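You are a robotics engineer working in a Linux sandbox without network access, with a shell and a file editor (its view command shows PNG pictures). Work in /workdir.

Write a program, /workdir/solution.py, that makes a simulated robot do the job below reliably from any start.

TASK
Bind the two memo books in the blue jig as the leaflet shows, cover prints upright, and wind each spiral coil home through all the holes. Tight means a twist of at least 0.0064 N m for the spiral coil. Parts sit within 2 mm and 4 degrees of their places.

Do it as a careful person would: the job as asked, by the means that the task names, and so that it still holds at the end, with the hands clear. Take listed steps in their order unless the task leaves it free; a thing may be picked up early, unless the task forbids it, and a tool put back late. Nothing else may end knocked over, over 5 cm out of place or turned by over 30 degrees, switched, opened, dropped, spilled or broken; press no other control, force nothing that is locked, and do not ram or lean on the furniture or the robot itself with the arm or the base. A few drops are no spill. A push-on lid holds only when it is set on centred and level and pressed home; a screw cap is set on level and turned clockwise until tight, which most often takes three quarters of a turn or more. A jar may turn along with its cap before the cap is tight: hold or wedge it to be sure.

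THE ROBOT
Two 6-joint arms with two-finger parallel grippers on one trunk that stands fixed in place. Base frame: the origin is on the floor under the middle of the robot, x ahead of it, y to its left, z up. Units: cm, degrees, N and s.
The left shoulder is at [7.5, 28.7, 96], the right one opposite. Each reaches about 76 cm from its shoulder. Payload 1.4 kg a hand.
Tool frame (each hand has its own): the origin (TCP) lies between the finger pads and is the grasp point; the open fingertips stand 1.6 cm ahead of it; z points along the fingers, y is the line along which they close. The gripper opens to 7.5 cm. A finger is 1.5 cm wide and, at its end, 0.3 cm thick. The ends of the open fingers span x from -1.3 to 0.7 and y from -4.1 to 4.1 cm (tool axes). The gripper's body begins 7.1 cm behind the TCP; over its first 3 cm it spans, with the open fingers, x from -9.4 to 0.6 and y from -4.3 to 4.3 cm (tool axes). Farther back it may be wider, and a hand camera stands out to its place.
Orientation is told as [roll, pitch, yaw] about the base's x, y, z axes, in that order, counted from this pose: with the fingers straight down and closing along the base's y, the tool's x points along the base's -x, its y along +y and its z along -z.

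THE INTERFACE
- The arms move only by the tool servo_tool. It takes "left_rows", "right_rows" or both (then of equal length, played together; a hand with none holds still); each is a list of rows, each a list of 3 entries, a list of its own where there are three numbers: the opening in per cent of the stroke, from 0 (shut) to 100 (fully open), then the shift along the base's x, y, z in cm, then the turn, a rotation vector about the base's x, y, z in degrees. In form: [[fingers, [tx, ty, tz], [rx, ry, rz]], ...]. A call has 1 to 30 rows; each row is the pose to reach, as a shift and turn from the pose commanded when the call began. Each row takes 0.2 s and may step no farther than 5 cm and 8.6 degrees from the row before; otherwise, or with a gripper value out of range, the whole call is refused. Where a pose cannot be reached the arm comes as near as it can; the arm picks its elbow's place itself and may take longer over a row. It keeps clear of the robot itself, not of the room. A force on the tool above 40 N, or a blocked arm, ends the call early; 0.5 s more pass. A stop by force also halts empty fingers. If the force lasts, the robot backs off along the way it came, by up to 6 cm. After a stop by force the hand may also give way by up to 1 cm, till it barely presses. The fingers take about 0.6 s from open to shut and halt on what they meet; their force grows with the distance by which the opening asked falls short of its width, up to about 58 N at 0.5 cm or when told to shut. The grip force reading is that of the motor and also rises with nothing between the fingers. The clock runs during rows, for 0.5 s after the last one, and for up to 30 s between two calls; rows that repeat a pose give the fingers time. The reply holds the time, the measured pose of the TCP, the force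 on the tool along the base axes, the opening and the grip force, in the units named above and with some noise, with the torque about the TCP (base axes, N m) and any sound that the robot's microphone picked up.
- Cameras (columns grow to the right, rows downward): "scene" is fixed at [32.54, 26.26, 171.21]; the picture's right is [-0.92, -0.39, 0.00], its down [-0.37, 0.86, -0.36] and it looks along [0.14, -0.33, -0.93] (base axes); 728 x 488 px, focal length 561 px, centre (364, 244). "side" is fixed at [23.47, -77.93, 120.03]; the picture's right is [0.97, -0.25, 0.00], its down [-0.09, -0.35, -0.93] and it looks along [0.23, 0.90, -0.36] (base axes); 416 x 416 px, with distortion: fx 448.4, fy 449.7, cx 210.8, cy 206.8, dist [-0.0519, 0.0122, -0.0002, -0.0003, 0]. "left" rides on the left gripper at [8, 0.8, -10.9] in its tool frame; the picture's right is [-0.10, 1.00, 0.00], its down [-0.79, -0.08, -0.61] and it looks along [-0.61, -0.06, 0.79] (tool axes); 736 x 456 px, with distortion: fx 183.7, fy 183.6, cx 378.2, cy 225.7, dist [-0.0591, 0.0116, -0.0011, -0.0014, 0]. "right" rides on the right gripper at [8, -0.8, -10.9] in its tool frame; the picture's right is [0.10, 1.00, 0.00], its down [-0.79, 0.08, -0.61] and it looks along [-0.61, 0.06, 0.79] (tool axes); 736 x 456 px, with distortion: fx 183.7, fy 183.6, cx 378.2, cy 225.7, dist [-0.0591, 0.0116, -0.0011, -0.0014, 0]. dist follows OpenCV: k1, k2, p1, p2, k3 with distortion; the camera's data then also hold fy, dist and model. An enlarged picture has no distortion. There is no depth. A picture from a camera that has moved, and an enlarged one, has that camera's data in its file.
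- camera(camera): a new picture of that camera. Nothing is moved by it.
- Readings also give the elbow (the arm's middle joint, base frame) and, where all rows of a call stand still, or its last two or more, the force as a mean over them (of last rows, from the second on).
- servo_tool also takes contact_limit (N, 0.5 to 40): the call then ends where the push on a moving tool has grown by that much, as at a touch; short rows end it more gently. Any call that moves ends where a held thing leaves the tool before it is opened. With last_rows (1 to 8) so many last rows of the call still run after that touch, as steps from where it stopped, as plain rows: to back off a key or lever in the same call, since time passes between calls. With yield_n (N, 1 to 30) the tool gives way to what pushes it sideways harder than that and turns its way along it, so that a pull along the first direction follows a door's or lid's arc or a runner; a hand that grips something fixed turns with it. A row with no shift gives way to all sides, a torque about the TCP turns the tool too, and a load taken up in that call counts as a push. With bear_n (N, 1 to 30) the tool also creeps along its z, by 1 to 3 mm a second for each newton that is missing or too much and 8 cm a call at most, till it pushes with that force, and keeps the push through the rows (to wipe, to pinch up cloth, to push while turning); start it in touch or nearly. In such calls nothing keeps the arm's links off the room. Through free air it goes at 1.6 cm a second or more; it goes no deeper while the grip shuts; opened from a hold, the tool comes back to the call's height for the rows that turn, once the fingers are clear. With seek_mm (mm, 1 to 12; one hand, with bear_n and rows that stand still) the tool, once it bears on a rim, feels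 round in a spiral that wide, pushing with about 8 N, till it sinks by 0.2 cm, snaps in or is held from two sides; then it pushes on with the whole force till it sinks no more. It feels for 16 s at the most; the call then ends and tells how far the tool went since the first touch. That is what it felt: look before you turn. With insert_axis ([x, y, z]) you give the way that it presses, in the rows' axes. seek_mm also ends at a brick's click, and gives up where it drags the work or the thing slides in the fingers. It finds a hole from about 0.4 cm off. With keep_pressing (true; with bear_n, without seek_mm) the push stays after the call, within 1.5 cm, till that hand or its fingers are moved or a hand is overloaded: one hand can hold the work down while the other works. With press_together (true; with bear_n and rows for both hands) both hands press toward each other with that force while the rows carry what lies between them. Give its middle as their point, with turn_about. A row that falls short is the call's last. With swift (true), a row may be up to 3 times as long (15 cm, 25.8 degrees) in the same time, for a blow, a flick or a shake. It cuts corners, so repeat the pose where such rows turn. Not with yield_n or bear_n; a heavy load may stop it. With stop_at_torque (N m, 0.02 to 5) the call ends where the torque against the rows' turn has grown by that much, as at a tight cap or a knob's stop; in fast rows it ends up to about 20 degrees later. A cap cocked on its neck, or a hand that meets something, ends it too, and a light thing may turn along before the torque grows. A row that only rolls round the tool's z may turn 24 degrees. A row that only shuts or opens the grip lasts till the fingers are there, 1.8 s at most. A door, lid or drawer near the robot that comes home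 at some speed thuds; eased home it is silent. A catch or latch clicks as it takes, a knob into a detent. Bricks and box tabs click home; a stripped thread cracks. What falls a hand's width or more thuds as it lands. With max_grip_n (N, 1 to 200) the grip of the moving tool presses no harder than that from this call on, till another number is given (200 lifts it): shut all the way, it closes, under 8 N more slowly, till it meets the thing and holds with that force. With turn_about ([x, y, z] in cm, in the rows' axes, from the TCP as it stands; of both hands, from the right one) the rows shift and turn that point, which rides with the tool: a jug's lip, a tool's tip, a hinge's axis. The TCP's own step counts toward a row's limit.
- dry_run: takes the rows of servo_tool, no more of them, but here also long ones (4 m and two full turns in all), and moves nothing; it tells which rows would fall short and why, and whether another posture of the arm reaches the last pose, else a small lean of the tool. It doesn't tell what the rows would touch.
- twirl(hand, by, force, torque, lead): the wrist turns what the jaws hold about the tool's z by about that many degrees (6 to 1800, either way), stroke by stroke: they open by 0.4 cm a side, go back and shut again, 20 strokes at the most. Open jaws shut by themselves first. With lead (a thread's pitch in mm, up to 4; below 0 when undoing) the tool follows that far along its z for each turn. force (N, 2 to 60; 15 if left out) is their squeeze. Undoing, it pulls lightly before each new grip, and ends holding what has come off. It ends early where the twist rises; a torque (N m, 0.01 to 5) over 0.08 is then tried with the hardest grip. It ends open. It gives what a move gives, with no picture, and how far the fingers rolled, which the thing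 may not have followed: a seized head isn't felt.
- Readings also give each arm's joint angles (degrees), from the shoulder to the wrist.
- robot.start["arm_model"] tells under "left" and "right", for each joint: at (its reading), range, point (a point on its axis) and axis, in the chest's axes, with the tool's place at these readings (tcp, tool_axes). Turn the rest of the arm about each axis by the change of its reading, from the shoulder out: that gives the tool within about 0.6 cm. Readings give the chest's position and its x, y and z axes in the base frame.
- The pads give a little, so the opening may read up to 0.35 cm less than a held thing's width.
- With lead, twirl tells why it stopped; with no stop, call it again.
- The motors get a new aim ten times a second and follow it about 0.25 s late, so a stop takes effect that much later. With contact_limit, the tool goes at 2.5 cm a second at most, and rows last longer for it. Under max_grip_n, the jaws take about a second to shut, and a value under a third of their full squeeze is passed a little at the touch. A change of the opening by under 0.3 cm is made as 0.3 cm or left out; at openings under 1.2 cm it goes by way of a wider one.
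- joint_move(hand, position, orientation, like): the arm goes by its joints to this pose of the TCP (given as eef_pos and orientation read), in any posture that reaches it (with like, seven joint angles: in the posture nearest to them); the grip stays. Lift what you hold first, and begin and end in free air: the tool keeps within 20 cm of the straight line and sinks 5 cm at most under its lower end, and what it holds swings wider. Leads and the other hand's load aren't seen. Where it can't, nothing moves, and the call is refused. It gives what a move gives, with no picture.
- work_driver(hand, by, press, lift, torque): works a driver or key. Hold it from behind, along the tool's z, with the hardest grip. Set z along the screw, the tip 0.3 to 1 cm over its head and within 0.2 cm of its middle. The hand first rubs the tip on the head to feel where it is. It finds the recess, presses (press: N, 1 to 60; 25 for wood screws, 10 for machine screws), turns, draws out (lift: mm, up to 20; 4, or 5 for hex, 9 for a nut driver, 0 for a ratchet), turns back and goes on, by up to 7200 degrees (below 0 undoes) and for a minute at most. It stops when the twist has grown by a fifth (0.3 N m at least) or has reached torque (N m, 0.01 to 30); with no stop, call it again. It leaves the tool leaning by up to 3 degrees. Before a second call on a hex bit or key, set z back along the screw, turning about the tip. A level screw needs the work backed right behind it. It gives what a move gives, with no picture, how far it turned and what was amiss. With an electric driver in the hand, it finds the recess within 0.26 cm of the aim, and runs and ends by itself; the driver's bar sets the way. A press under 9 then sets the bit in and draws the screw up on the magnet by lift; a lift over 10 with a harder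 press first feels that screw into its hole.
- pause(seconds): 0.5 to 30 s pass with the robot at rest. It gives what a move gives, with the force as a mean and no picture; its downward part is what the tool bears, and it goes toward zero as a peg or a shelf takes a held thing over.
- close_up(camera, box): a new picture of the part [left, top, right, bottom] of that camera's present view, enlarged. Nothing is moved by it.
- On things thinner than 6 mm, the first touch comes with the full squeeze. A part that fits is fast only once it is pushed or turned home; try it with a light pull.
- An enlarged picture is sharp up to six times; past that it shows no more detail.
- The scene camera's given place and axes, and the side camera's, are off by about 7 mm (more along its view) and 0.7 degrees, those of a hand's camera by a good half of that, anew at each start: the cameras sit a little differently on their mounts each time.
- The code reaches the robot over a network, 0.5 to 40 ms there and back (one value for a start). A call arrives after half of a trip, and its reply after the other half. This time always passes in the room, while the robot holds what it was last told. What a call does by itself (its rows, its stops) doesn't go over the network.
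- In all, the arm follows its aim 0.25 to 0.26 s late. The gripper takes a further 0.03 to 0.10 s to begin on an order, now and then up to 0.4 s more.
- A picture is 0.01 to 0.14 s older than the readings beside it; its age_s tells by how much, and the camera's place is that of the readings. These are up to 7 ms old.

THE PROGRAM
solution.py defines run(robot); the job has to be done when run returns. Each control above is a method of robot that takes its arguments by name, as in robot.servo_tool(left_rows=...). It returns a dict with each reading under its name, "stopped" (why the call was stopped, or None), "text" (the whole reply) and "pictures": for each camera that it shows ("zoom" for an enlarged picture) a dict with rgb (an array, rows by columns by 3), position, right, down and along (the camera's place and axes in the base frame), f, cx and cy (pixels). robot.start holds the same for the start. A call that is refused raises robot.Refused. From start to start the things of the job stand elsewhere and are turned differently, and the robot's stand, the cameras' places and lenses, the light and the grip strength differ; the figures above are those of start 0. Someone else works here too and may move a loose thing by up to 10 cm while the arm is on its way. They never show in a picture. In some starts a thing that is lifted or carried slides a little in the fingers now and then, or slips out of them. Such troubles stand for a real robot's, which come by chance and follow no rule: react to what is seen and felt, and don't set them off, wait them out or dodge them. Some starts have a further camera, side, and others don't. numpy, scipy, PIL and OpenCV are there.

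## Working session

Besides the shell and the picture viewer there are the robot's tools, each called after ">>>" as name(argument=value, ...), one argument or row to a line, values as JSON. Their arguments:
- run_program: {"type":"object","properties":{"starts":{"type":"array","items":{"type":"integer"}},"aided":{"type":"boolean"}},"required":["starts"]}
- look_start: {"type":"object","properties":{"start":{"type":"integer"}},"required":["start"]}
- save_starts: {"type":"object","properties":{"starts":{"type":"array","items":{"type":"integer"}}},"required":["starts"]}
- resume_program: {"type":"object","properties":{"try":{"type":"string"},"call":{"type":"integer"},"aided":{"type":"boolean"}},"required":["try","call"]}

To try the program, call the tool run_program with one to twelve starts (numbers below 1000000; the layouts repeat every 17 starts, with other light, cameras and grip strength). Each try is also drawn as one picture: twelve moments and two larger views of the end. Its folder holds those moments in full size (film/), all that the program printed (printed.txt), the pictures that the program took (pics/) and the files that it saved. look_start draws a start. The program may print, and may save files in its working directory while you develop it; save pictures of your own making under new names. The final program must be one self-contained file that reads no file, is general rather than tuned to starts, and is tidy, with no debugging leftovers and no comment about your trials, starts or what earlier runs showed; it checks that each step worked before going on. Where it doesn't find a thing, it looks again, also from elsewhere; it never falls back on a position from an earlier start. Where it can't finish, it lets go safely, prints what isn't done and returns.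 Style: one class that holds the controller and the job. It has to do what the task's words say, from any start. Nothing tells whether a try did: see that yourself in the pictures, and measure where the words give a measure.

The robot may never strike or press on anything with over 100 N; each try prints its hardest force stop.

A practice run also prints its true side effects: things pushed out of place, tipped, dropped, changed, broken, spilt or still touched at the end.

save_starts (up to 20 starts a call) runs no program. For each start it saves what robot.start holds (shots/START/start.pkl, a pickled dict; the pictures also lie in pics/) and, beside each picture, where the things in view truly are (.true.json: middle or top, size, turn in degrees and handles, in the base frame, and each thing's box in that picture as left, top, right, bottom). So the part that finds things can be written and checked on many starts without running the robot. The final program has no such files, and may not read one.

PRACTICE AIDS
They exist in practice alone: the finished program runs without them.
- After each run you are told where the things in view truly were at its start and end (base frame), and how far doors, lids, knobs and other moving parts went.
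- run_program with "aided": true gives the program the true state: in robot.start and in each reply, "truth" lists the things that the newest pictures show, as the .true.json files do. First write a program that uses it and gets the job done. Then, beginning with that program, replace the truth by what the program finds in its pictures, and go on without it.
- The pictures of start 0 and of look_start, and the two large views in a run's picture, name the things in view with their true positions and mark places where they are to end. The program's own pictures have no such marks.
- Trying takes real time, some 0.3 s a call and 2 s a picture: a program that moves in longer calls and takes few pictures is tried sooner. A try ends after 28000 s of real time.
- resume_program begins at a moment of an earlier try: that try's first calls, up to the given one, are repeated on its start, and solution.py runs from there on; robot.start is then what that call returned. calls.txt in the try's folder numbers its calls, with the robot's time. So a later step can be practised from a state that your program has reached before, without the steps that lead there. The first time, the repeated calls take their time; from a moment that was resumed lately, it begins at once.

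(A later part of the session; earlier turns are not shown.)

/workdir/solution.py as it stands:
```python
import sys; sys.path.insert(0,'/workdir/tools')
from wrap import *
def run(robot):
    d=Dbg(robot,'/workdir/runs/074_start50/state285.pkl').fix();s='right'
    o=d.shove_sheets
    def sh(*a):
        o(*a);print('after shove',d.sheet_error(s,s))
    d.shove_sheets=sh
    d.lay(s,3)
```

View /workdir/v/a.png

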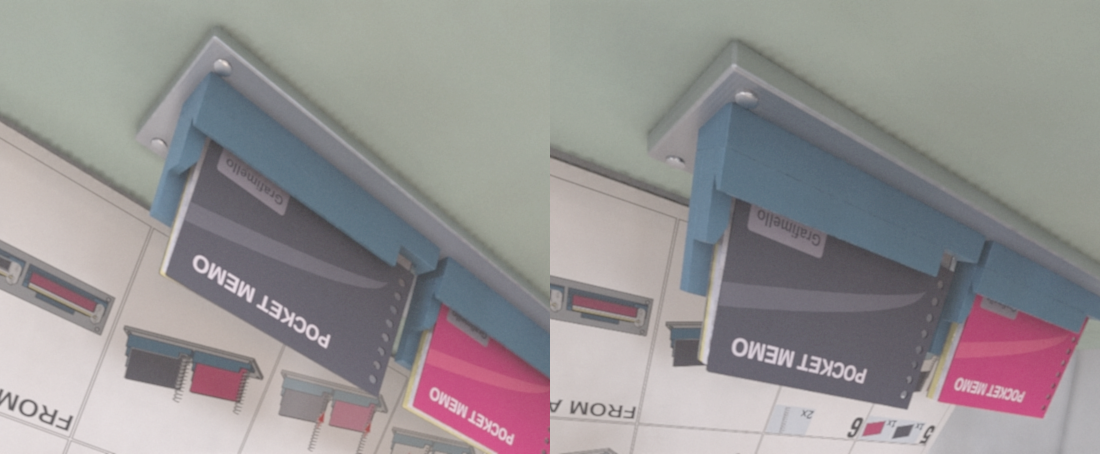

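```bash
cd /workdir/tools; wc -l base.py bind.py build.py wrap.py; cat base.py
```

```text
  460 base.py
 1070 bind.py
   18 build.py
  115 wrap.py
 1663 total
from types import SimpleNamespace as Record

import cv2
import numpy as np
from scipy.spatial import ConvexHull
from scipy.spatial.transform import Rotation

X, Y, Z = np.eye(3)


# ---------------------------------------------------------------- poses

def turn(vector):
    """Rotation matrix of a rotation vector in degrees."""
    return cv2.Rodrigues(np.radians(np.asarray(vector, float)))[0]


def turn_vector(matrix):
    return Rotation.from_matrix(matrix[:3, :3]).as_rotvec(degrees=True)


def pose(point=(0, 0, 0), axes=np.eye(3)):
    T = np.eye(4)
    T[:3, :3], T[:3, 3] = axes, point
    return T


def nudge(x):
    """Pose of a shift x[:3] and a turn x[3:6]."""
    return pose(x[:3], turn(x[3:6]))


def gap(A, B):
    """The nudge that takes pose A to pose B, in A's axes."""
    D = inverse(A) @ B
    return np.r_[D[:3, 3], turn_vector(D)]


def inverse(T):
    return pose(-T[:3, 3] @ T[:3, :3], T[:3, :3].T)


def carry(T, points):
    return np.asarray(points, float) @ T[:3, :3].T + T[:3, 3]


def unit(v):
    return v / np.maximum(np.linalg.norm(v, axis=-1, keepdims=True), 1e-9)


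def cheapest(options, penalty):
    """Of options (cost, *details), the one whose cost and penalty add up to the least."""
    best = (np.inf,)
    for cost, *details in sorted(options, key=lambda option: option[0]):
        if cost < best[0]:
            best = min(best, (cost + penalty(*details), *details), key=lambda option: option[0])
    return best


def slopes(function, x, step=0.01):
    """Value and Jacobian of a function."""
    value = function(x)
    return value, np.stack([(function(x + step * e) - value) / step for e in np.eye(len(x))], -1)


# ---------------------------------------------------------------- solids

def box(xs, ys, zs):
    return np.array([(x, y, z) for x in xs for y in ys for z in zs], float)


def within(planes, points, margin=0.0):
    return np.any([(points @ p[:, :3].T + p[:, 3] < margin).all(1) for p in planes], 0)


def solid(parts, spacing=0.13):
    """A union of convex parts [(corners, tint)], with points along its sharp edges, sparser along the long ones."""
    planes, rows = [], []
    for corners, tint in parts:
        corners = np.asarray(corners, float)
        faces = np.unique(ConvexHull(corners).equations.round(6), axis=0)
        planes.append(faces)
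        on = np.abs(corners @ faces[:, :3].T + faces[:, 3]) < 1e-3
        for i, j in zip(*np.triu_indices(len(corners), 1)):
            both = faces[on[i] & on[j], :3]
            if len(both) == 2:
                run = corners[j] - corners[i]
                count = max(1, round(np.linalg.norm(run) ** 0.5 / spacing))
                rows += [(corners[i] + run * (k + 0.5) / count, unit(run), both[0], both[1], tint)
                         for k in range(count)]
    point, along, one, other, tint = map(np.array, zip(*rows))
    keep = np.ones(len(point), bool)
    for a, b in ((one, other), (other, one)):
        beyond = point + 0.03 * unit(b - a * (a * b).sum(1, keepdims=True))
        keep &= ~within(planes, beyond - 0.005 * a) | within(planes, beyond + 0.01 * a)
    return Record(planes=planes, tints=[t for _, t in parts], corners=np.vstack([c for c, _ in parts]), wire=0,
                  point=point[keep], along=along[keep], one=one[keep], other=other[keep], tint=tint[keep])


def thinned(body, keep):
    """A body with only some of its edge points."""
    return Record(**{**vars(body), **{name: getattr(body, name)[keep] for name in ("point", "along", "one", "other", "tint")}})


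def first_hit(body, eye, points, margin=0.0):
    """For rays from eye through points: how far (1 is at the point) the body is met, and in which tint."""
    rays = points - eye
    best, tint = np.full(len(points), np.inf), np.full(len(points), -1)
    for faces, own in zip(body.planes, body.tints):
        rate = rays @ faces[:, :3].T
        at = (margin - faces[:, :3] @ eye - faces[:, 3]) / np.where(rate == 0, 1e-9, rate)
        enter = np.where(rate < 0, at, 0).max(1).clip(0)
        hit = (enter < np.where(rate >= 0, at, np.inf).min(1)) & (enter < best)
        best[hit], tint[hit] = enter[hit], own
    return best, tint


# ---------------------------------------------------------------- pictures

ANY, TABLE, BLUE, WOOD, YELLOW, RED, NEUTRAL, DARK, PALE = range(-1, 8)


def view_of(picture):
    u, _, v = np.linalg.svd(np.array([picture["right"], picture["down"], picture["along"]]).T)
    soft = cv2.GaussianBlur(picture["rgb"].astype(np.float32) + 6, (0, 0), 0.8)
    return Record(rgb=picture["rgb"], place=pose(picture["position"], u @ v), dist=picture.get("dist"),
                  f=np.array([picture["f"], picture.get("fy", picture["f"])]),
                  centre=np.array([picture["cx"], picture["cy"]]) - 0.5,
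                  size=np.array(picture["rgb"].shape[1::-1]), soft=soft, log=np.log(soft), level=np.median(soft[::4, ::4]),
                  grain=np.median(np.linalg.norm(soft[::4, 2:] - soft[::4, :-2], axis=2)))


def project(view, points):
    """Pixels of points given in the camera's axes."""
    x = points[..., :2] / np.maximum(points[..., 2:], 0.3)
    if view.dist is not None:
        k1, k2, p1, p2, _ = view.dist
        a, b = x[..., 0], x[..., 1]
        r = a * a + b * b
        g = 1 + k1 * r + k2 * r * r
        x = np.stack([a * g + 2 * p1 * a * b + p2 * (r + 2 * a * a),
                      b * g + p1 * (r + 2 * b * b) + 2 * p2 * a * b], -1)
    return x * view.f + view.centre


def read(image, pixels):
    pixels = pixels.astype(np.float32)
    return cv2.remap(image, pixels[..., 0], pixels[..., 1], cv2.INTER_LINEAR, borderMode=cv2.BORDER_REPLICATE)


def chroma(log):
    return log[..., [0, 2]] - log[..., [1]]


def table_chroma(view, points):
    """The table's colour in a picture, from points (in the camera's axes) that mostly lie on it."""
    pixel = project(view, points)
    pixel = pixel[(points[:, 2] > 2) & (pixel > 0).all(1) & (pixel < view.size).all(1)]
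    c = chroma(read(view.log, pixel[None])[0])
    c = c[c.sum(1) < np.median(c.sum(1))]
    return np.median(c, 0)


def likeness(c, tint):
    """How well colours c (red and blue against the table's) suit a tint, 0 to 1."""
    a, b = c[..., 0], c[..., 1]
    x = {TABLE: 0.17 - np.hypot(a, b), BLUE: np.minimum(b - a - 0.33, -a - 0.08),
         WOOD: np.minimum(np.minimum(a - 0.15, a - b - 0.22), 0.1 - b), YELLOW: np.minimum(-0.2 - b, 0.34 - a),
         RED: np.minimum(a - 0.5, b - 0.1), NEUTRAL: np.minimum(0.3 - np.abs(a - b), a + b - 0.12)}[min(tint, NEUTRAL)]
    return 1 / (1 + np.exp(np.clip(-x / 0.04, -30, 30)))


def edge_points(view, body, place, others, limit):
    """The edge points of a body (place: its pose in the camera) that show, with the tints beside them."""
    eye = inverse(place)[:3, 3]
    ray = eye - body.point
    faces = 1 if body.wire else sum((normal * ray).sum(1) > 0 for normal in (body.one, body.other))
    facing = faces > 0 if len(body.planes) > 1 else faces == 1
    seen = carry(place, body.point)
    pixel = project(view, seen)
    pick = np.flatnonzero(facing & (seen[:, 2] > 2) & (pixel > 3).all(1) & (pixel < view.size - 4).all(1))
    pick = pick[first_hit(body, eye, body.point[pick], -0.01)[0] > 1]
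    for other, at, margin in others:
        pick = pick[first_hit(other, inverse(at)[:3, 3], carry(inverse(at), seen[pick]), margin)[0] > 1]
    if len(pick) > limit:
        pick = pick[np.linspace(0, len(pick) - 1, limit).astype(int)]
    point = body.point[pick]
    out = unit(np.cross(body.along[pick], ray[pick]))
    run = unit(project(view, carry(place, point + 0.01 * body.along[pick])) - pixel[pick])
    normal = run[:, ::-1] * [-1, 1]
    out *= np.sign(((project(view, carry(place, point + 0.01 * out)) - pixel[pick]) * normal).sum(1))[:, None]
    if body.wire:
        flank = np.arange(len(pick)) % 2 * 2 - 1
        point = point + body.wire * out * flank[:, None]
        return point, project(view, carry(place, point)), normal * flank[:, None], [0 * flank + DARK, 0 * flank + ANY]
    sides = []
    for sign in (-1, 1):
        beside = point + sign * out * 3 * seen[pick, 2:] / view.f[0]
        depth, tint = first_hit(body, eye, beside)
        for other, at, _ in others:
            d, t = first_hit(other, inverse(at)[:3, 3], carry(inverse(at) @ place, beside))
            depth, tint = np.minimum(d, depth), np.where(d < depth, t, tint)
        sides.append(tint)
    return point, pixel[pick], normal, sides


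def edge_peaks(view, pixel, normal, sides, reach, count=6):
    """The likeliest edges across each point: their offsets in pixels and their weights."""
    steps = np.arange(-reach - 4, reach + 5.0)
    line = pixel[:, None] + steps[:, None] * normal[:, None]
    run = (normal[:, ::-1] * [-1, 1])[:, None]
    shade = sum(read(view.soft, line + k * run) for k in (-3, -1.5, 0, 1.5, 3)) / 5
    filled = np.minimum(cv2.morphologyEx(shade, cv2.MORPH_CLOSE, np.ones((1, 7), np.uint8)), 1.25 * shade)
    rows = (np.maximum(*sides) == PALE) & (np.minimum(*sides) == ANY)
    shade[rows] = filled[rows]                                                       # printed lines are no edges
    change, hue, colour = shade[:, 2:] - shade[:, :-2], unit(shade[:, 1:-1]), np.log(shade)
    rise = np.linalg.norm(2 * change - hue * (change * hue).sum(2, keepdims=True), axis=2)      # hue counts twice
    before, here, after = rise[:, 2:-4], rise[:, 3:-3], rise[:, 4:-2]
    strength = (here - 2 * view.grain) / (here + 0.08 * shade[:, 4:-4].mean(2))
    weight = ((here >= after) & (here > before)) * strength.clip(0)
    c, brighter = chroma(colour) - view.table, (colour[:, 7:-1] - colour[:, 1:-7]).mean(2)
    shadow = 0.7 * np.clip((0.5 - shade.mean(2) / view.level) / 0.12, 0, 1)         # too dark to show a colour
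    for side, sign, near, far in ((sides[0], 1, np.s_[1:-7], np.s_[7:-1]), (sides[1], -1, np.s_[7:-1], np.s_[1:-7])):
        weight[side == DARK] *= sign * brighter[side == DARK] > 0
        rows = (side == PALE) & (np.minimum(*sides) == BLUE)
        weight[rows] *= sign * brighter[rows] < 0.3
        for tint in set(side) - {ANY, DARK}:
            rows = side == tint
            weight[rows] *= 0.1 + 0.9 * np.maximum(likeness(c[rows, near], tint), shadow[rows, near] * (tint == BLUE))
            rows &= sides[0] != sides[1]
            if tint < NEUTRAL:
                weight[rows] *= 1 - 0.8 * likeness(c[rows, far], tint)
    offset = steps[4:-4] + np.clip(0.5 * (before - after) / np.minimum(before - 2 * here + after, -1e-6), -0.5, 0.5)
    best = np.argsort(-weight, 1)[:, :count]
    return np.take_along_axis(offset, best, 1), np.take_along_axis(weight, best, 1)


def reach_of_colour(view, place, starts, way):
    """How far the colour of a flat face goes on from these points of it."""
    steps = np.arange(0, 3, 0.02)
    colour = read(view.log, project(view, carry(place, starts[:, None] + steps[:, None] * way)))
    change = np.median(np.linalg.norm(colour - np.median(colour[:, :10], (0, 1)), axis=2), 0)
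    return steps[np.argmax(change > 0.45 * change.max())]


def settle(sights, x0, cov, tries=60, limit=450):
    """Find the unknowns x (prior x0, cov) with which the bodies' edges lie on those in the pictures.

    A sight is (view, body, function from x to the body's pose in the camera, other bodies that may hide it).
    Gives x, the information gained on it, and the share of the edges that were found."""
    random = np.random.default_rng(0)
    prior, x, spread = np.linalg.inv(cov), np.array(x0, float), cov
    gained, share = 0 * prior, 0.0
    for stage in range(4):
        found = []
        for view, body, place, others in sights:
            point, pixel, normal, sides = edge_points(view, body, place(x), others(x), limit)
            if len(point) >= 5:
                J = slopes(lambda v: (project(view, carry(place(v), point)) * normal).sum(1), x)[1]
                reach = int(np.clip(2.5 * np.percentile(np.sqrt(((J @ spread) * J).sum(1)), 80), 5, 110))
                found.append((J, *edge_peaks(view, pixel, normal, sides, reach), np.full(len(J), reach)))
        if not found:
            return np.array(x0, float), 0 * prior, 0.0
        J, offset, weight, reach = (np.concatenate(part).astype(np.float32) for part in zip(*found))
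        step = random.multivariate_normal(0 * x, spread, tries if reach.max() > 6 else 1)
        step[0] = 0
        for width in np.geomspace(max(reach.mean() / 4, 1.5), 0.9, 12):
            miss = offset - (step @ J.T).astype(np.float32)[..., None]
            pull = weight * np.exp(-0.5 * (miss / width) ** 2)
            total = pull.sum(2)
            trust = 0.3 / width ** 2 / (total + 0.15)
            gained = np.einsum("kn,ni,nj->kij", total * trust, J, J, optimize=True)
            away = x + step - x0
            score = 0.3 * np.log(total + 0.15).sum(1) - 0.5 * ((away @ prior) * away).sum(1)
            step += np.linalg.solve(gained + prior, (((pull * miss).sum(2) * trust) @ J - away @ prior)[..., None])[..., 0]
            best = np.argsort(-score)[:max(1, int(len(step) * 0.8))]
            step, gained, total = step[best], gained[best], total[best]
        x, gained, share = x + step[0], gained[0], float((total[0] > 0.15).mean())
        spread = np.linalg.inv(prior + gained / (300, 30, 3, 1)[stage])
    return x, gained, share


# ---------------------------------------------------------------- the things of the job

LEAN = 15.0
SHEET = (12.7, 7.6)


def station(k):
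    """A trough of the jig: x into its back wall, y from its end stop to the holes, z up the wall."""
    return pose((-0.43, -14.35 + 15.5 * k, 1.55), turn(Y * LEAN))


def jig():
    """The jig, with few points on the edges of its plate, which are bevelled."""
    parts = [(box((-3.95, 3.95), (-15.85, 15.85), (0.02, 0.75)), NEUTRAL)]
    for k in (0, 1):
        low = lambda x: (x * np.sin(np.radians(LEAN)) - 0.8) / np.cos(np.radians(LEAN))
        local = [box((0, 0.82), (-0.82, 11.24), (0, 4.97)),
                 [(x, y, z) for x in (-1.87, 0.82) for y in (-0.82, 13.97) for z in (0, low(x))],
                 [(x, y, z) for y in (-0.82, 11.24)
                  for x, z in ((-1.24, 0), (-1.87, 0), (-1.87, 1.28), (-1.64, 1.28), (-1.24, 0.64))],
                 [(x, y, z) for x in (0, -1.24)
                  for y, z in ((-0.82, 0), (0, 0), (0, 2.27), (-0.41, 2.97), (-0.82, 2.97))],
                 [(x, y, z) for y in (1.77, 8.8) for x, z in ((0.82, low(0.82)), (0.82, 4.12), (3.14, low(3.14)))]]
        parts += [(carry(station(k), corners), BLUE) for corners in local]
    body = solid(parts)
    return thinned(body, (body.tint == BLUE) | (np.arange(len(body.tint)) % 3 == 0))


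THICK = (0.2, 0.4, 0.4, 0.2)          # back board, squared block, ruled block, cover


def sheet_tint(side, layer):
    return (PALE, YELLOW, PALE, RED if side == "left" else DARK)[layer]


def sheet_part(side, layer, T=np.eye(4)):
    """A sheet: x toward its back, y toward its holes, z up from the middle of its lower edge."""
    t = THICK[layer] / 2
    return carry(T, box((-t, t), (-6.35, 6.35), (0, 7.6))), sheet_tint(side, layer)


def slot(layer):
    return pose((5.4 - 3.6 * layer, 0, 0.6))


def rack(side, taken):
    """A rack with the sheets that are still in it; the cover's back is plain."""
    lining = [(carry(slot(3), box((0.1, 0.11), (-6.35, 6.35), (0, 7.6))), PALE)] * (taken < 4)
    return solid([(box((-6.9, 6.9), (-5, 5), (0.02, 2.6)), WOOD)] + [sheet_part(side, k, slot(k)) for k in range(taken, 4)] + lining)


def post(radius, low, high):
    angles = np.arange(8) * np.pi / 4
    return np.array([(radius * np.cos(a), radius * np.sin(a), z) for a in angles for z in (low, high)])


def peg_board():
    return solid([(box((-2.5, 2.5), (-7, 7), (0.02, 1.2)), WOOD)])


PITCH, COIL_RADIUS, WIRE_LENGTH = 0.847, 0.8, 9.64
MOUTH = (0.44, 6.36, 7.6)             # where a coil's axis meets the top of a book, in the cover's axes


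def helix(heights):
    angle = 2 * np.pi * np.asarray(heights) / PITCH
    return np.stack([COIL_RADIUS * np.cos(angle), COIL_RADIUS * np.sin(angle), heights], -1)


def coil(foot=0.0):
    """A spiral coil that begins at some height of a fixed screw line."""
    heights = foot + np.arange(0.4, WIRE_LENGTH - 0.4, PITCH / 40)
    return Record(planes=[], tints=[], corners=post(0.9, foot, foot + 9.8), wire=0.08, foot=foot, point=helix(heights),
                  along=unit(helix(heights + 0.001) - helix(heights)))


def wire_evidence(view, place, heights, others):
    """For heights along a coil's screw line: 1 where the picture shows wire, -1 where it shows none."""
    core = carry(place, helix(heights))
    pixel = project(view, core)
    across = unit(project(view, carry(place, helix(heights + 0.001))) - pixel)[:, ::-1] * [-1, 1]
    light = view.log.mean(2)
    shade = [read(light, (pixel + k * across * view.f[0] / core[:, 2:])[None])[0] for k in (-0.17, -0.04, 0, 0.04, 0.17)]
    middle = np.min(shade[1:4], 0)
    ridge = np.minimum(shade[0], shade[4]) - middle
    shown = (core[:, 2] > 2) & (pixel > 3).all(1) & (pixel < view.size - 4).all(1)
    for other, at, margin in others:
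        shown &= first_hit(other, inverse(at)[:3, 3], carry(inverse(at), core), margin)[0] > 1
    wire = shown & (ridge > 0.25)
    if wire.sum() < 20:
        return 0 * heights
    bright = np.clip((middle - np.percentile(middle[wire], 80) - 0.3) / 0.25, 0, 1)
    return shown * (np.clip((ridge - 0.1) / 0.2, 0, 1) * (1 - bright) - bright * (ridge < 0.25))


def finger_parts(opening, rows=3):
    cuts = [(1.6, (-0.78, 0.49), 0.3), (-1.42, (-2.83, 0.73), 0.63), (-3.5, (-4.24, 0.86), 1.42), (-7.1, (-6.7, 1), 3.0)]
    return [([(x, s * (opening / 2 + y), z) for z, xs, w in cuts[k:k + 2] for x in xs for y in (0, w)], NEUTRAL)
            for s in (-1, 1) for k in range(rows)]


def hand_parts(opening):
    return finger_parts(opening) + [(box((-9.4, 0.8), (-4.5, 4.5), (-10, -6.9)), NEUTRAL),
                                    (box((-8.5, -0.5), (-4, 4), (-26, -10)), NEUTRAL)]


def seek(view, camera, body, level, xs, ys, yaws, covers=(), count=3):
    """The places on the table (x, y, yaw) where a picture's colours suit a body best, with their scores."""
    colour = chroma(cv2.GaussianBlur(view.log, (0, 0), 1)) - view.table
    tints = sorted({TABLE, *body.tints})
    maps = np.dstack([likeness(colour, tint) for tint in tints]).astype(np.float32)
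    hidden = np.zeros(maps.shape[:2], np.uint8)
    for corners in covers:
        cv2.fillConvexPoly(hidden, cv2.convexHull(project(view, corners).clip(-3000, 3000).astype(np.int32)), 1)
    maps[hidden > 0] = 0.3
    random = np.random.default_rng(0)
    low, high = body.corners.min(0), body.corners.max(0)
    probes = random.uniform(low - [1.5, 1.5, 0], high + [1.5, 1.5, 0], (260, 3))
    grid = np.stack(np.meshgrid(np.arange(*xs, 0.8), np.arange(*ys, 0.8), level), -1).reshape(-1, 3)
    cells = np.unique(grid // 12, axis=0, return_inverse=True)[1].ravel()
    C, found = inverse(camera), []
    for yaw in yaws:
        R = turn(Z * yaw)
        for cell in range(cells.max() + 1):
            spots = grid[cells == cell]
            tint = first_hit(body, (camera[:3, 3] - spots.mean(0)) @ R, probes)[1].clip(TABLE)
            weight = np.array([0.3 if t >= NEUTRAL else 1 for t in tint]) / np.sqrt(np.bincount(tint)[tint] + 10)
            pixels = project(view, carry(C, spots)[:, None] + probes @ R.T @ C[:3, :3].T).astype(np.float32)
            seen = cv2.remap(maps, pixels[..., 0], pixels[..., 1], cv2.INTER_NEAREST, borderValue=[0.25] * 4)
            score = seen[:, np.arange(len(tint)), np.searchsorted(tints, tint)] @ weight / weight.sum()
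            found.append((score.max(), *spots[score.argmax(), :2], yaw))
    best = []
    for row in sorted(found, reverse=True):
        if len(best) < count and all(np.hypot(row[1] - b[1], row[2] - b[2]) > 2.5 or abs(row[3] - b[3]) > 15 for b in best):
            best.append(row)
    return best


# ---------------------------------------------------------------- arms

STRETCH = np.array([1, 1, 9, 1, 1, 1])          # the elbow keeps well clear of its stretched pose


def chain_of(start, side):
    model, used = start["arm_model"][side], [0, 1, 3, 4, 5, 6]
    chest = pose(start["chest position"], np.array(start["chest axes"]).T)
    u, _, v = np.linalg.svd(chest[:3, :3] @ np.array(model["tool_axes"]).T)
    return Record(used=used, at=np.array(model["at"])[used], limits=np.array(model["range"])[used].T,
                  points=carry(chest, model["point"])[used], tool=pose(carry(chest, model["tcp"]), u @ v),
                  axes=unit(np.array(model["axis"])[used] @ chest[:3, :3].T))


def forward(chain, q):
    """The tool's pose, and each joint's point and axis."""
    T, points, axes = np.eye(4), [], []
    for point, axis, angle in zip(chain.points, chain.axes, q - chain.at):
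        points.append(T[:3, :3] @ point + T[:3, 3])
        axes.append(T[:3, :3] @ axis)
        R = turn(axis * angle)
        T = T @ pose(point - R @ point, R)
    return T @ chain.tool, np.array(points), np.array(axes)


def solve(chain, goal, q, margin=0.0, rounds=40):
    """The joint angles near q that bring the tool to a pose, and by how much they miss it."""
    low, high = chain.limits[0] + margin * STRETCH, chain.limits[1] - margin
    for _ in range(rounds):
        T, points, axes = forward(chain, q)
        miss = np.r_[goal[:3, 3] - T[:3, 3], 7 * np.radians(turn_vector(goal[:3, :3] @ T[:3, :3].T))]
        J = np.c_[np.cross(axes, T[:3, 3] - points), 7 * axes].T
        damping = (0.2 + 4 * min(np.linalg.norm(miss), 3)) * np.eye(6)
        step = np.linalg.solve(J.T @ J + damping, J.T @ miss)
        J[:, (q <= low) & (step < 0) | (q >= high) & (step > 0)] = 0
        step = np.degrees(np.linalg.solve(J.T @ J + damping, J.T @ miss))
        q, before = np.clip(q + step * 17 / max(17, np.abs(step).max()), low, high), q
        if np.abs(q - before).max() < 0.02:
            break
    return q, np.linalg.norm(miss * (1, 1, 1, 2, 2, 2))
```

```bash
cd /workdir/tools; sed -n 1,420p bind.py
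```

```text
from base import *

SIDES = ("left", "right")
TABLE_TOP = 74.0
OUTWARD = {"left": 1, "right": -1}
OTHER = {"left": "right", "right": "left"}
DOWN = np.diag([-1.0, 1, -1])
DEAD_BAND = np.array([0.32, 0.03, 0.78, 0.77, 0.68, 0.6])    # degrees; the shoulder's is per cm of the hand's reach
PLAY = np.array([0.185, 0.06, 0, 0.06, 0.07, 0.07])          # how far a link may trail its motor
SAG = np.array([0, -0.16, -0.2, 0, 0, 0])
WANDER = 0.45
SHEET_NAMES = ("back board", "squared block", "ruled block", "cover")
HOME = 7.1
LENS = np.array([8, 0, -10.9])
FURNITURE = solid([(corners, ANY) for corners in (                                  # in the jig's axes
    box((-60, 40), (-70, 70), (-9, 0)),                                             # table
    [(x, y, z) for y in (-35, 35) for x, z in ((4.5, 0), (24, 27), (40, 0))],       # leaflet
    box((-29, -22.5), (36, 41), (0, 90)), box((-90, -23), (36, 80), (0, 33)), box((-90, -23), (41, 80), (0, 90)))], 99)


def leaning(heading, pitch):
    """Tool axes with the fingers turned from straight down toward a heading."""
    return turn(Z * heading) @ turn(-Y * pitch) @ DOWN


def viewpoint(point, target, below=14, heading=None):
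    """The pose at a point from which a hand's camera sees a target, so many degrees clear of the fingers."""
    way, pitch = target - point, 0
    heading = np.degrees(np.arctan2(way[1], way[0])) if heading is None else heading
    for _ in range(4):
        ray = (target - carry(pose(point, leaning(heading, pitch)), LENS)) @ turn(Z * heading)
        pitch = max(0, np.degrees(np.arctan2(ray[0], -ray[2])) + below - 33)
    return pose(point, leaning(heading, pitch))


def blend(A, B, count):
    step = gap(A, B)
    return [A @ nudge(step * (k + 1) / count) for k in range(count)]


def shifted(T, shift):
    return pose(shift) @ T


class Binder:
    def __init__(self, robot):
        self.robot, self.now = robot, dict(robot.start)
        self.arms, self.things, self.slots = {}, {}, {}
        self.x, self.cov = np.zeros(0), np.zeros((0, 0))
        self.laid = dict.fromkeys(SIDES, 0)
        self.pegged, self.doubted = [-4, 4], set()
        for side in SIDES:
            lens = view_of(robot.start["pictures"][side])
            arm = self.arms[side] = Record(chain=chain_of(robot.start, side), way=np.zeros(6), stuck=np.zeros(6), read=None,
                                           opening=7.5, lens=lens, mount=inverse(self.reading(side)) @ lens.place, table=None)
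            arm.links = arm.seen = arm.aim = self.motors(side)
            self.unknown(side, [2] * 5 + [4] + [WANDER] * 6 + [0.4] * 3)
            self.unknown(side + " mount", [0.3] * 6)

    # ------------------------------------------------------------ what is believed

    def unknown(self, name, spread):
        if name not in self.slots:
            self.slots[name] = slice(len(self.x), len(self.x) + len(spread))
            self.x, self.cov = np.pad(self.x, (0, len(spread))), np.pad(self.cov, (0, len(spread)))
        s = self.slots[name]
        self.x[s] = self.cov[s] = self.cov[:, s] = 0
        self.loosen(name, spread)

    def loosen(self, name, spread):
        self.cov[self.slots[name], self.slots[name]] += np.diag(np.square(spread))

    def expect(self, name, body, place, spread, holder=None, **notes):
        self.things[name] = Record(body=body, place=place, holder=holder, **notes)
        self.unknown(name, spread)

    def where(self, name, x=None):
        x = self.x if x is None else x
        thing = self.things[name]
        place = thing.place @ nudge(x[self.slots[name]])
        if thing.holder is None:
            return place
        return (self.tool if thing.holder in SIDES else self.where)(thing.holder, x) @ place

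    def reading(self, side):
        angles = Rotation.from_euler("xyz", self.now[side + "_orientation"], degrees=True)
        return pose(self.now[side + "_eef_pos"], angles.as_matrix() @ DOWN)

    def motors(self, side):
        """The motors' angles, refined from the tool's pose, which reads finer than they do."""
        arm, read = self.arms[side], (*self.now[side + "_eef_pos"], *self.now[side + "_orientation"])
        if arm.read != read:
            rough = np.array(self.now[side + "_joint angles"])[arm.chain.used]
            arm.read, arm.motors = read, solve(arm.chain, self.reading(side), rough, -3)[0]
        return arm.motors

    def joints(self, side):
        arm, motors = self.arms[side], self.motors(side)
        arm.links = np.clip(arm.links, motors - PLAY, motors + PLAY)
        return arm.links

    def kept(self, side, q):
        """How much of the arm's local error, as last seen, still holds at q."""
        return np.exp(-np.sum((q - self.arms[side].seen) ** 2) / 55 ** 2)

    def true_chain(self, side, q, x=None):
        chain, e = self.arms[side].chain, (self.x if x is None else x)[self.slots[side]]
        return Record(at=chain.at - e[:6] - self.kept(side, q) * e[6:12], points=chain.points + e[12:],
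                      tool=shifted(chain.tool, e[12:]), axes=chain.axes, limits=chain.limits)

    def tool(self, side, x=None, q=None):
        q = self.joints(side) if q is None else q
        return forward(self.true_chain(side, q, x), q)[0]

    def camera(self, side, x=None):
        x = self.x if x is None else x
        return self.tool(side, x) @ self.arms[side].mount @ nudge(x[self.slots[side + " mount"]])

    def age(self, side):
        arm, q = self.arms[side], self.joints(side)
        if np.abs(q - arm.seen).max() > 0.15:
            kept, s = self.kept(side, q), slice(self.slots[side].start + 6, self.slots[side].start + 12)
            self.x[s] *= kept
            self.cov[s] *= kept
            self.cov[:, s] *= kept
            self.cov[s, s] += np.eye(6) * (WANDER ** 2 * (1 - kept ** 2) + 0.06 ** 2)
            arm.seen = q

    # ------------------------------------------------------------ seeing

    def call(self, name, **arguments):
        reply = getattr(self.robot, name)(**arguments)
        self.now.update(reply)
        return reply

    def picture(self, side, points=None, border=2.0):
        """A picture by a hand's camera, enlarged to these points of the room if any are given."""
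        arm = self.arms[side]
        if points is None:
            view = view_of(self.call("camera", camera=side)["pictures"][side])
        else:
            seen = carry(inverse(self.camera(side)), points)
            seen = seen[seen[:, 2] > np.maximum(2, 0.4 * np.abs(seen[:, :2]).max(1))]
            if not len(seen):
                return self.picture(side)
            pixels, rim = project(arm.lens, seen), border * arm.lens.f / seen[:, 2:]
            low = np.clip((pixels - rim).min(0), 0, arm.lens.size - 60)
            high = np.clip((pixels + rim).max(0), low + 60, arm.lens.size)
            view = view_of(self.call("close_up", camera=side, box=[*map(float, low), *map(float, high)])["pictures"]["zoom"])
        if arm.table is None:
            ground = np.array([(x, y, TABLE_TOP) for x in np.arange(32, 56, 0.7) for y in np.arange(-20, 30, 0.7)])
            arm.table = table_chroma(view, carry(inverse(view.place), ground))
        view.table, view.side = arm.table, side
        T = view.place @ inverse(arm.mount)
        self.now[side + "_eef_pos"] = T[:3, 3]
        self.now[side + "_orientation"] = Rotation.from_matrix(T[:3, :3] @ DOWN).as_euler("xyz", degrees=True)
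        for each in SIDES:
            self.age(each)
        return view

    def trough(self, side, x=None):
        return self.where("jig", x) @ station(1 if side == "left" else 0)

    def seat(self, side, layer):
        return self.trough(side) @ pose((-sum(THICK[:layer]) - THICK[layer] / 2, 6.4, 0))

    def scenery(self, without=()):
        """The bodies on the table and the hands, with their poses."""
        found = {name: (thing.body, self.where(name)) for name, thing in self.things.items()}
        for side in SIDES:
            found[side + " hand"] = (solid(hand_parts(self.now[side + "_opening"]), 99), self.tool(side))
            if self.laid[side]:
                stack = box((-sum(THICK[:self.laid[side]]), 0), (0, 12.75), (0, 7.6))
                found[side + " sheet"] = (solid([(stack, sheet_tint(side, self.laid[side] - 1))], 99), self.trough(side))
        return [item for name, item in found.items() if name not in without]

    def weigh(self, view, body, place, others, least=0.3, near=None):
        """Fit a body to a picture, starting from its believed pose, and take the result into the belief."""
        def seen(x):
            return inverse(self.camera(view.side, x)) @ place(x)
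        T0, C = seen(self.x), inverse(self.camera(view.side))
        pivot = pose(body.point.mean(0) * (1 - (body.wire > 0) * (X + Y)))
        H = slopes(lambda x: gap(T0 @ pivot, seen(x) @ pivot), self.x)[1]
        rough = np.diag(np.square([0.015] * 3 + [0.1] * 3))
        spread = H @ self.cov @ H.T + rough
        search = 1.5 * spread + 4 * rough
        if near is not None:
            search = np.linalg.inv(np.linalg.inv(search) + np.diag(1 / np.square(near)))
        self.search = search
        hiding = [(other, C @ at, 0.25) for other, at in others]
        sight = view, body, lambda v: T0 @ pivot @ nudge(v) @ inverse(pivot), lambda v: hiding
        v, G, share = settle([sight], np.zeros(6), search)
        for other, lead in ((search / 12, 0.08), (search + np.diag(np.square([0.4] * 3 + [1] * 3)), 0.15)):
            if share < 0.66 and near is None and not body.wire:
                fit = settle([sight], np.zeros(6), other)
                if fit[2] > max(share + lead, 0.55):
                    self.note("second fit", lead, share, fit[2], fit[0])
                    (v, G, share), search = fit, other
        if v @ np.linalg.solve(spread + 4 * rough, v) > 25 and share > 0.66:
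            self.loosen(view.side, [0] * 6 + [0.5] * 6 + [0] * 3)
            spread = H @ self.cov @ H.T + rough
        pull = (G + np.linalg.inv(search)) @ v
        mix = np.linalg.inv(np.eye(6) + G @ spread)
        surprise = float(v @ np.linalg.solve(spread + 4 * rough, v))
        good = share >= least and surprise < 60
        self.note_fit(view, body, T0, T0 @ pivot @ nudge(v) @ inverse(pivot), hiding, v, G, share, surprise, good)
        if good:
            gain = self.cov @ H.T @ mix
            self.x = self.x + gain @ pull
            self.cov = self.cov - gain @ G @ H @ self.cov
            self.cov = (self.cov + self.cov.T) / 2
        return good

    def note_fit(self, *a):
        pass

    def spot(self, view, name, **options):
        return self.weigh(view, self.things[name].body, lambda x: self.where(name, x), self.scenery([name]), **options)

    def look(self, side, *names, border=2.5, **options):
        """Measure these things with a hand's camera; tells whether all of them were found."""
        points = np.vstack([carry(self.where(name), self.things[name].body.point[::5]) for name in names])
        view = self.picture(side, points, border)
        return all([self.spot(view, name, **options) for name in names])

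    def look_at_fingers(self, side):
        fingers = solid(finger_parts(self.now[side + "_opening"], 2), 0.07)
        up = fingers.point[:, 2]
        fingers = thinned(fingers, (up > -3.2) & ((np.abs(fingers.along[:, 2]) > 0.3) | (up > 1.5)))
        view = self.picture(side, carry(self.tool(side), fingers.point), 1.2)
        return self.weigh(view, fingers, lambda x: self.tool(side, x), [])

    def discover(self, view, name, body, xs, ys, yaws):
        """Search a picture for a thing on the table, and measure it."""
        camera, before = self.camera(view.side), self.things.pop(name, None)
        level = self.where("jig")[2, 3] if "jig" in self.things else TABLE_TOP
        hand = inverse(camera) @ self.tool(view.side)
        covers = [carry(hand, corners) for corners, _ in finger_parts(self.now[view.side + "_opening"])]
        covers += [carry(inverse(camera) @ self.where(known), thing.body.corners)
                   for known, thing in self.things.items() if known not in self.doubted]
        for score, x, y, yaw in seek(view, camera, body, level, xs, ys, yaws, covers):
            self.note("seek", name, score, x, y, yaw)
            if score > 0.42:
                self.expect(name, body, pose((x, y, level), turn(Z * yaw)), [3, 3, 0.15, 0.1, 0.1, 2 if name == "jig" else 8])
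                if self.look(view.side, name, border=2, least=0.35, near=[1, 1, 1, 4, 4, 6]):
                    return True
                del self.things[name]
        if before:
            self.expect(name, before.body, before.place, [0] * 6)
        return False

    # ------------------------------------------------------------ moving

    def angles(self, side, goal, q=None, margin=2.0):
        """The joint readings at which the tool truly has a pose, and by how much they miss it."""
        q = self.joints(side) if q is None else q
        for _ in range(2):
            q, miss = solve(self.true_chain(side, q), goal, q, margin)
        return q, miss

    def drive(self, side, path, slack=False):
        """Play joint angles as rows, with each joint led by its dead band; with slack, the others rest."""
        arm, first = self.arms[side], self.joints(side)
        aims, turned = [arm.aim], first
        for q in path:
            moved = np.abs(q - turned) > (0.01 if slack else 0.2)
            way = np.where(moved, np.sign(q - turned), 0 if slack else arm.way)
            arm.way, arm.links = way, np.where(way != arm.way, turned, arm.links)
            T, points, _ = forward(arm.chain, q)
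            band = PLAY + DEAD_BAND * [1, np.hypot(*(carry(T, -11 * Z) - points[1])[:2]), 1, 1, 1, 1]
            band += slack * 0.17 * np.clip(arm.stuck * arm.way, 0, 4)
            turned, aim = np.where(moved, q, turned), q + SAG + arm.way * band
            step = gap(forward(arm.chain, aims[-1])[0], forward(arm.chain, aim)[0])
            count = int(1 + max(np.linalg.norm(step[:3]) / 4.2, np.linalg.norm(step[3:]) / 7.5))
            aims += list(np.linspace(aims[-1], aim, count + 1)[1:])
        aims += aims[-1:] * 2
        for k in range(0, len(aims) - 1, 30):
            origin, *part = [forward(arm.chain, aim)[0] for aim in aims[k:k + 31]]
            rows = [[arm.opening / 0.075, (T[:3, 3] - origin[:3, 3]).tolist(),
                     turn_vector(T[:3, :3] @ origin[:3, :3].T).tolist()] for T in part]
            if not self.servo(side, rows):
                raise RuntimeError("the %s arm didn't get through a move" % side)
        short = (self.joints(side) - first) * arm.way < 0.3 * np.abs(path[-1] - first)
        arm.aim, arm.stuck = aims[-1], slack * short * arm.way * (1 + np.maximum(0, arm.stuck * arm.way))

    def servo(self, side, rows, **options):
        """Play rows; where they are cut short, the pose that was reached becomes the commanded one."""
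        reply = self.call("servo_tool", **{side + "_rows": rows}, **options)
        short = SIDES if reply["stopped"] else [side] * ("out of reach" in reply["text"])
        for each in short:
            self.arms[each].aim, self.arms[each].way = self.motors(each) + SAG, np.zeros(6)
        if short and not reply["stopped"]:
            self.call("joint_move", hand=side, position=list(self.now[side + "_eef_pos"]),
                      orientation=list(self.now[side + "_orientation"]), like=list(self.now[side + "_joint angles"]))
        return not short

    def grip(self, side, opening, force=200):
        arm = self.arms[side]
        arm.opening = min(opening, 7.5)
        self.servo(side, [[arm.opening / 0.075, [0, 0, 0], [0, 0, 0]]] * 2, max_grip_n=force)
        return self.now[side + "_opening"]

    def trace(self, side, poses, q=None, margin=2.0):
        """Joint angles along a list of poses, and the worst miss."""
        path, worst = [], 0
        for T in poses:
            q, miss = self.angles(side, T, q, margin)
            path.append(q)
            worst = max(worst, miss)
        return path, worst

    def line(self, side, *goals, step=0.8):
        poses = [self.tool(side)]
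        for goal in goals:
            way = gap(poses[-1], goal)
            poses += blend(poses[-1], goal, int(1 + max(np.linalg.norm(way[:3]), np.linalg.norm(way[3:]) / 4) / step))
        path, miss = self.trace(side, poses[1:])
        if miss > 2.5:
            raise RuntimeError("a move is out of the %s arm's reach" % side)
        self.drive(side, path)

    def home_in(self, side, goal, point=(0, 0, 0), within=0.15, tries=5):
        """Correct the arm until a point of the tool is where the goal puts it."""
        arm = self.arms[side]
        for _ in range(tries):
            miss = gap(self.tool(side) @ pose(point), goal @ pose(point))
            if np.linalg.norm(miss[:3]) < within and np.linalg.norm(miss[3:]) < 1:
                return True
            q, wanted = self.joints(side), self.angles(side, goal)[0]
            _, points, axes = forward(arm.chain, q)
            lever = np.maximum(8, np.linalg.norm(np.cross(axes, carry(goal, point) - points), axis=1))
            error = np.abs(np.radians(wanted - q)) * lever
            self.drive(side, [np.where(error >= min(error.max(), within / 2), wanted, q)], slack=True)
        return False

    def obstacles(self, side, without=()):
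        """What a hand has to keep clear of: bodies with their poses."""
        found = self.scenery([side + " hand", side + " load", *without])
        found.append((solid([(box((-30, 18), (-60, 60), (60, 93)), ANY)], 99), np.eye(4)))
        if OTHER[side] + " hand" not in without:
            joints, link = self.links(OTHER[side], self.joints(OTHER[side])), box(*[(-4, 4)] * 3)
            found.append((solid([(np.vstack([link + a, link + b]), ANY) for a, b in zip(joints, joints[1:])], 99), np.eye(4)))
        if "jig" in self.things:
            found.append((FURNITURE, self.where("jig")))
        if "peg board" in self.things and "coils" not in without:
            found += [(solid([(post(0.95, 0, 11), ANY)], 99), self.where("peg board") @ pose(Y * y)) for y in self.pegged]
        return found

    def outline(self, side, opening=None, slip=2):
        """Points on a hand and on what it holds, also where that may slip to, in the tool's axes."""
        opening = self.now[side + "_opening"] if opening is None else opening
        lens = carry(self.arms[side].mount, box((-1.5, 1.5), (-1.5, 1.5), (-1.5, 1.5)))
        hand = solid(hand_parts(opening) + [(lens, ANY)], 0.5)
        points = [hand.point, hand.corners, np.linspace((0, 0, -11), LENS, 8)]
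        if side + " load" in self.things:
            held = inverse(self.tool(side)) @ self.where(side + " load")
            points += [carry(held, self.things[side + " load"].body.point[::3] - down * Z) for down in (0, slip)]
        return np.vstack(points)

    @staticmethod
    def room_left(points, poses, obstacles):
        """About the least distance of moving points from the obstacles."""
        points, least = np.vstack([carry(T, points) for T in poses]), np.inf
        for body, place in obstacles:
            local = carry(inverse(place), points)
            least = min([least] + [(local @ p[:, :3].T + p[:, 3]).max(1).min() for p in body.planes])
        return least

    def links(self, side, q):
        """The elbow and the joints of the wrist."""
        return forward(self.true_chain(side, q), q)[1][2:]

    def arm_room(self, side, path, obstacles):
        """About the least distance of a moving forearm and wrist from the obstacles."""
        joints = np.array([self.links(side, q) for q in path])
        points = np.vstack([*np.linspace(joints[:, 0], joints[:, 1], 9), joints[:, 2], joints[:, 3]])
        return self.room_left(points, [np.eye(4)], obstacles) - 4.6

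    def hardship(self, side, opening, without=()):
        """A function that tells how badly a list of poses lacks room or reach."""
        points, obstacles = self.outline(side, opening), self.obstacles(side, without)

        def lack(poses, room=1.8):
            path, miss = self.trace(side, poses, self.arms[side].chain.at, 3)
            return 3 * max(0, room - min(self.room_left(points, poses, obstacles), self.arm_room(side, path, obstacles))) + 5 * miss
        return lack

    def travel(self, side, goal):
        """Go to a pose through free air, over whatever stands in the way."""
        q0, points, obstacles = self.joints(side), self.outline(side), self.obstacles(side)
        q1, miss = self.angles(side, goal, self.arms[side].chain.at)
        if miss > 1:
            raise RuntimeError("a pose is out of the %s arm's reach" % side)
        ends = [self.tool(side), self.tool(side, q=q1)]
        need = min(2.15, self.room_left(points, ends, obstacles), self.arm_room(side, [q0, q1], obstacles)) - 0.15
        best = None
        for up0, up1 in sorted(((a, b) for a in (0, 4, 8, 13) for b in (0, 4, 8, 13)), key=sum):
            stops = [q0] + [self.angles(side, shifted(T, (-0.3 * up, 0, up)), q)[0]
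                            for T, q, up in zip(ends, (q0, q1), (up0, up1)) if up] + [q1]
            path = [q for a, b in zip(stops, stops[1:]) for q in np.linspace(a, b, 2 + int(np.linalg.norm(b - a) / 4.5))[1:]]
            room = min(self.room_left(points, [self.tool(side, q=q) for q in path], obstacles),
                       self.arm_room(side, path, obstacles))
            if best is None or room > best[0]:
                best = room, path
            if room >= need:
                break
        self.note("travel", side, "room", best[0], "need", need, up0, up1, "q", q1)
        if best[0] < min(need, 0.3):
            raise RuntimeError("no free way for the %s arm" % side)
        self.drive(side, best[1])

    def note(self, *a):
        pass

    def waiting_place(self, side):
        if "jig" not in self.things:
            return np.array([35, 13 * OUTWARD[side], TABLE_TOP + 28])
        x, y, z = self.where("jig")[:3, 3]
        return np.array([max(x - 22, 32), y + 16 * OUTWARD[side], z + 27])
```

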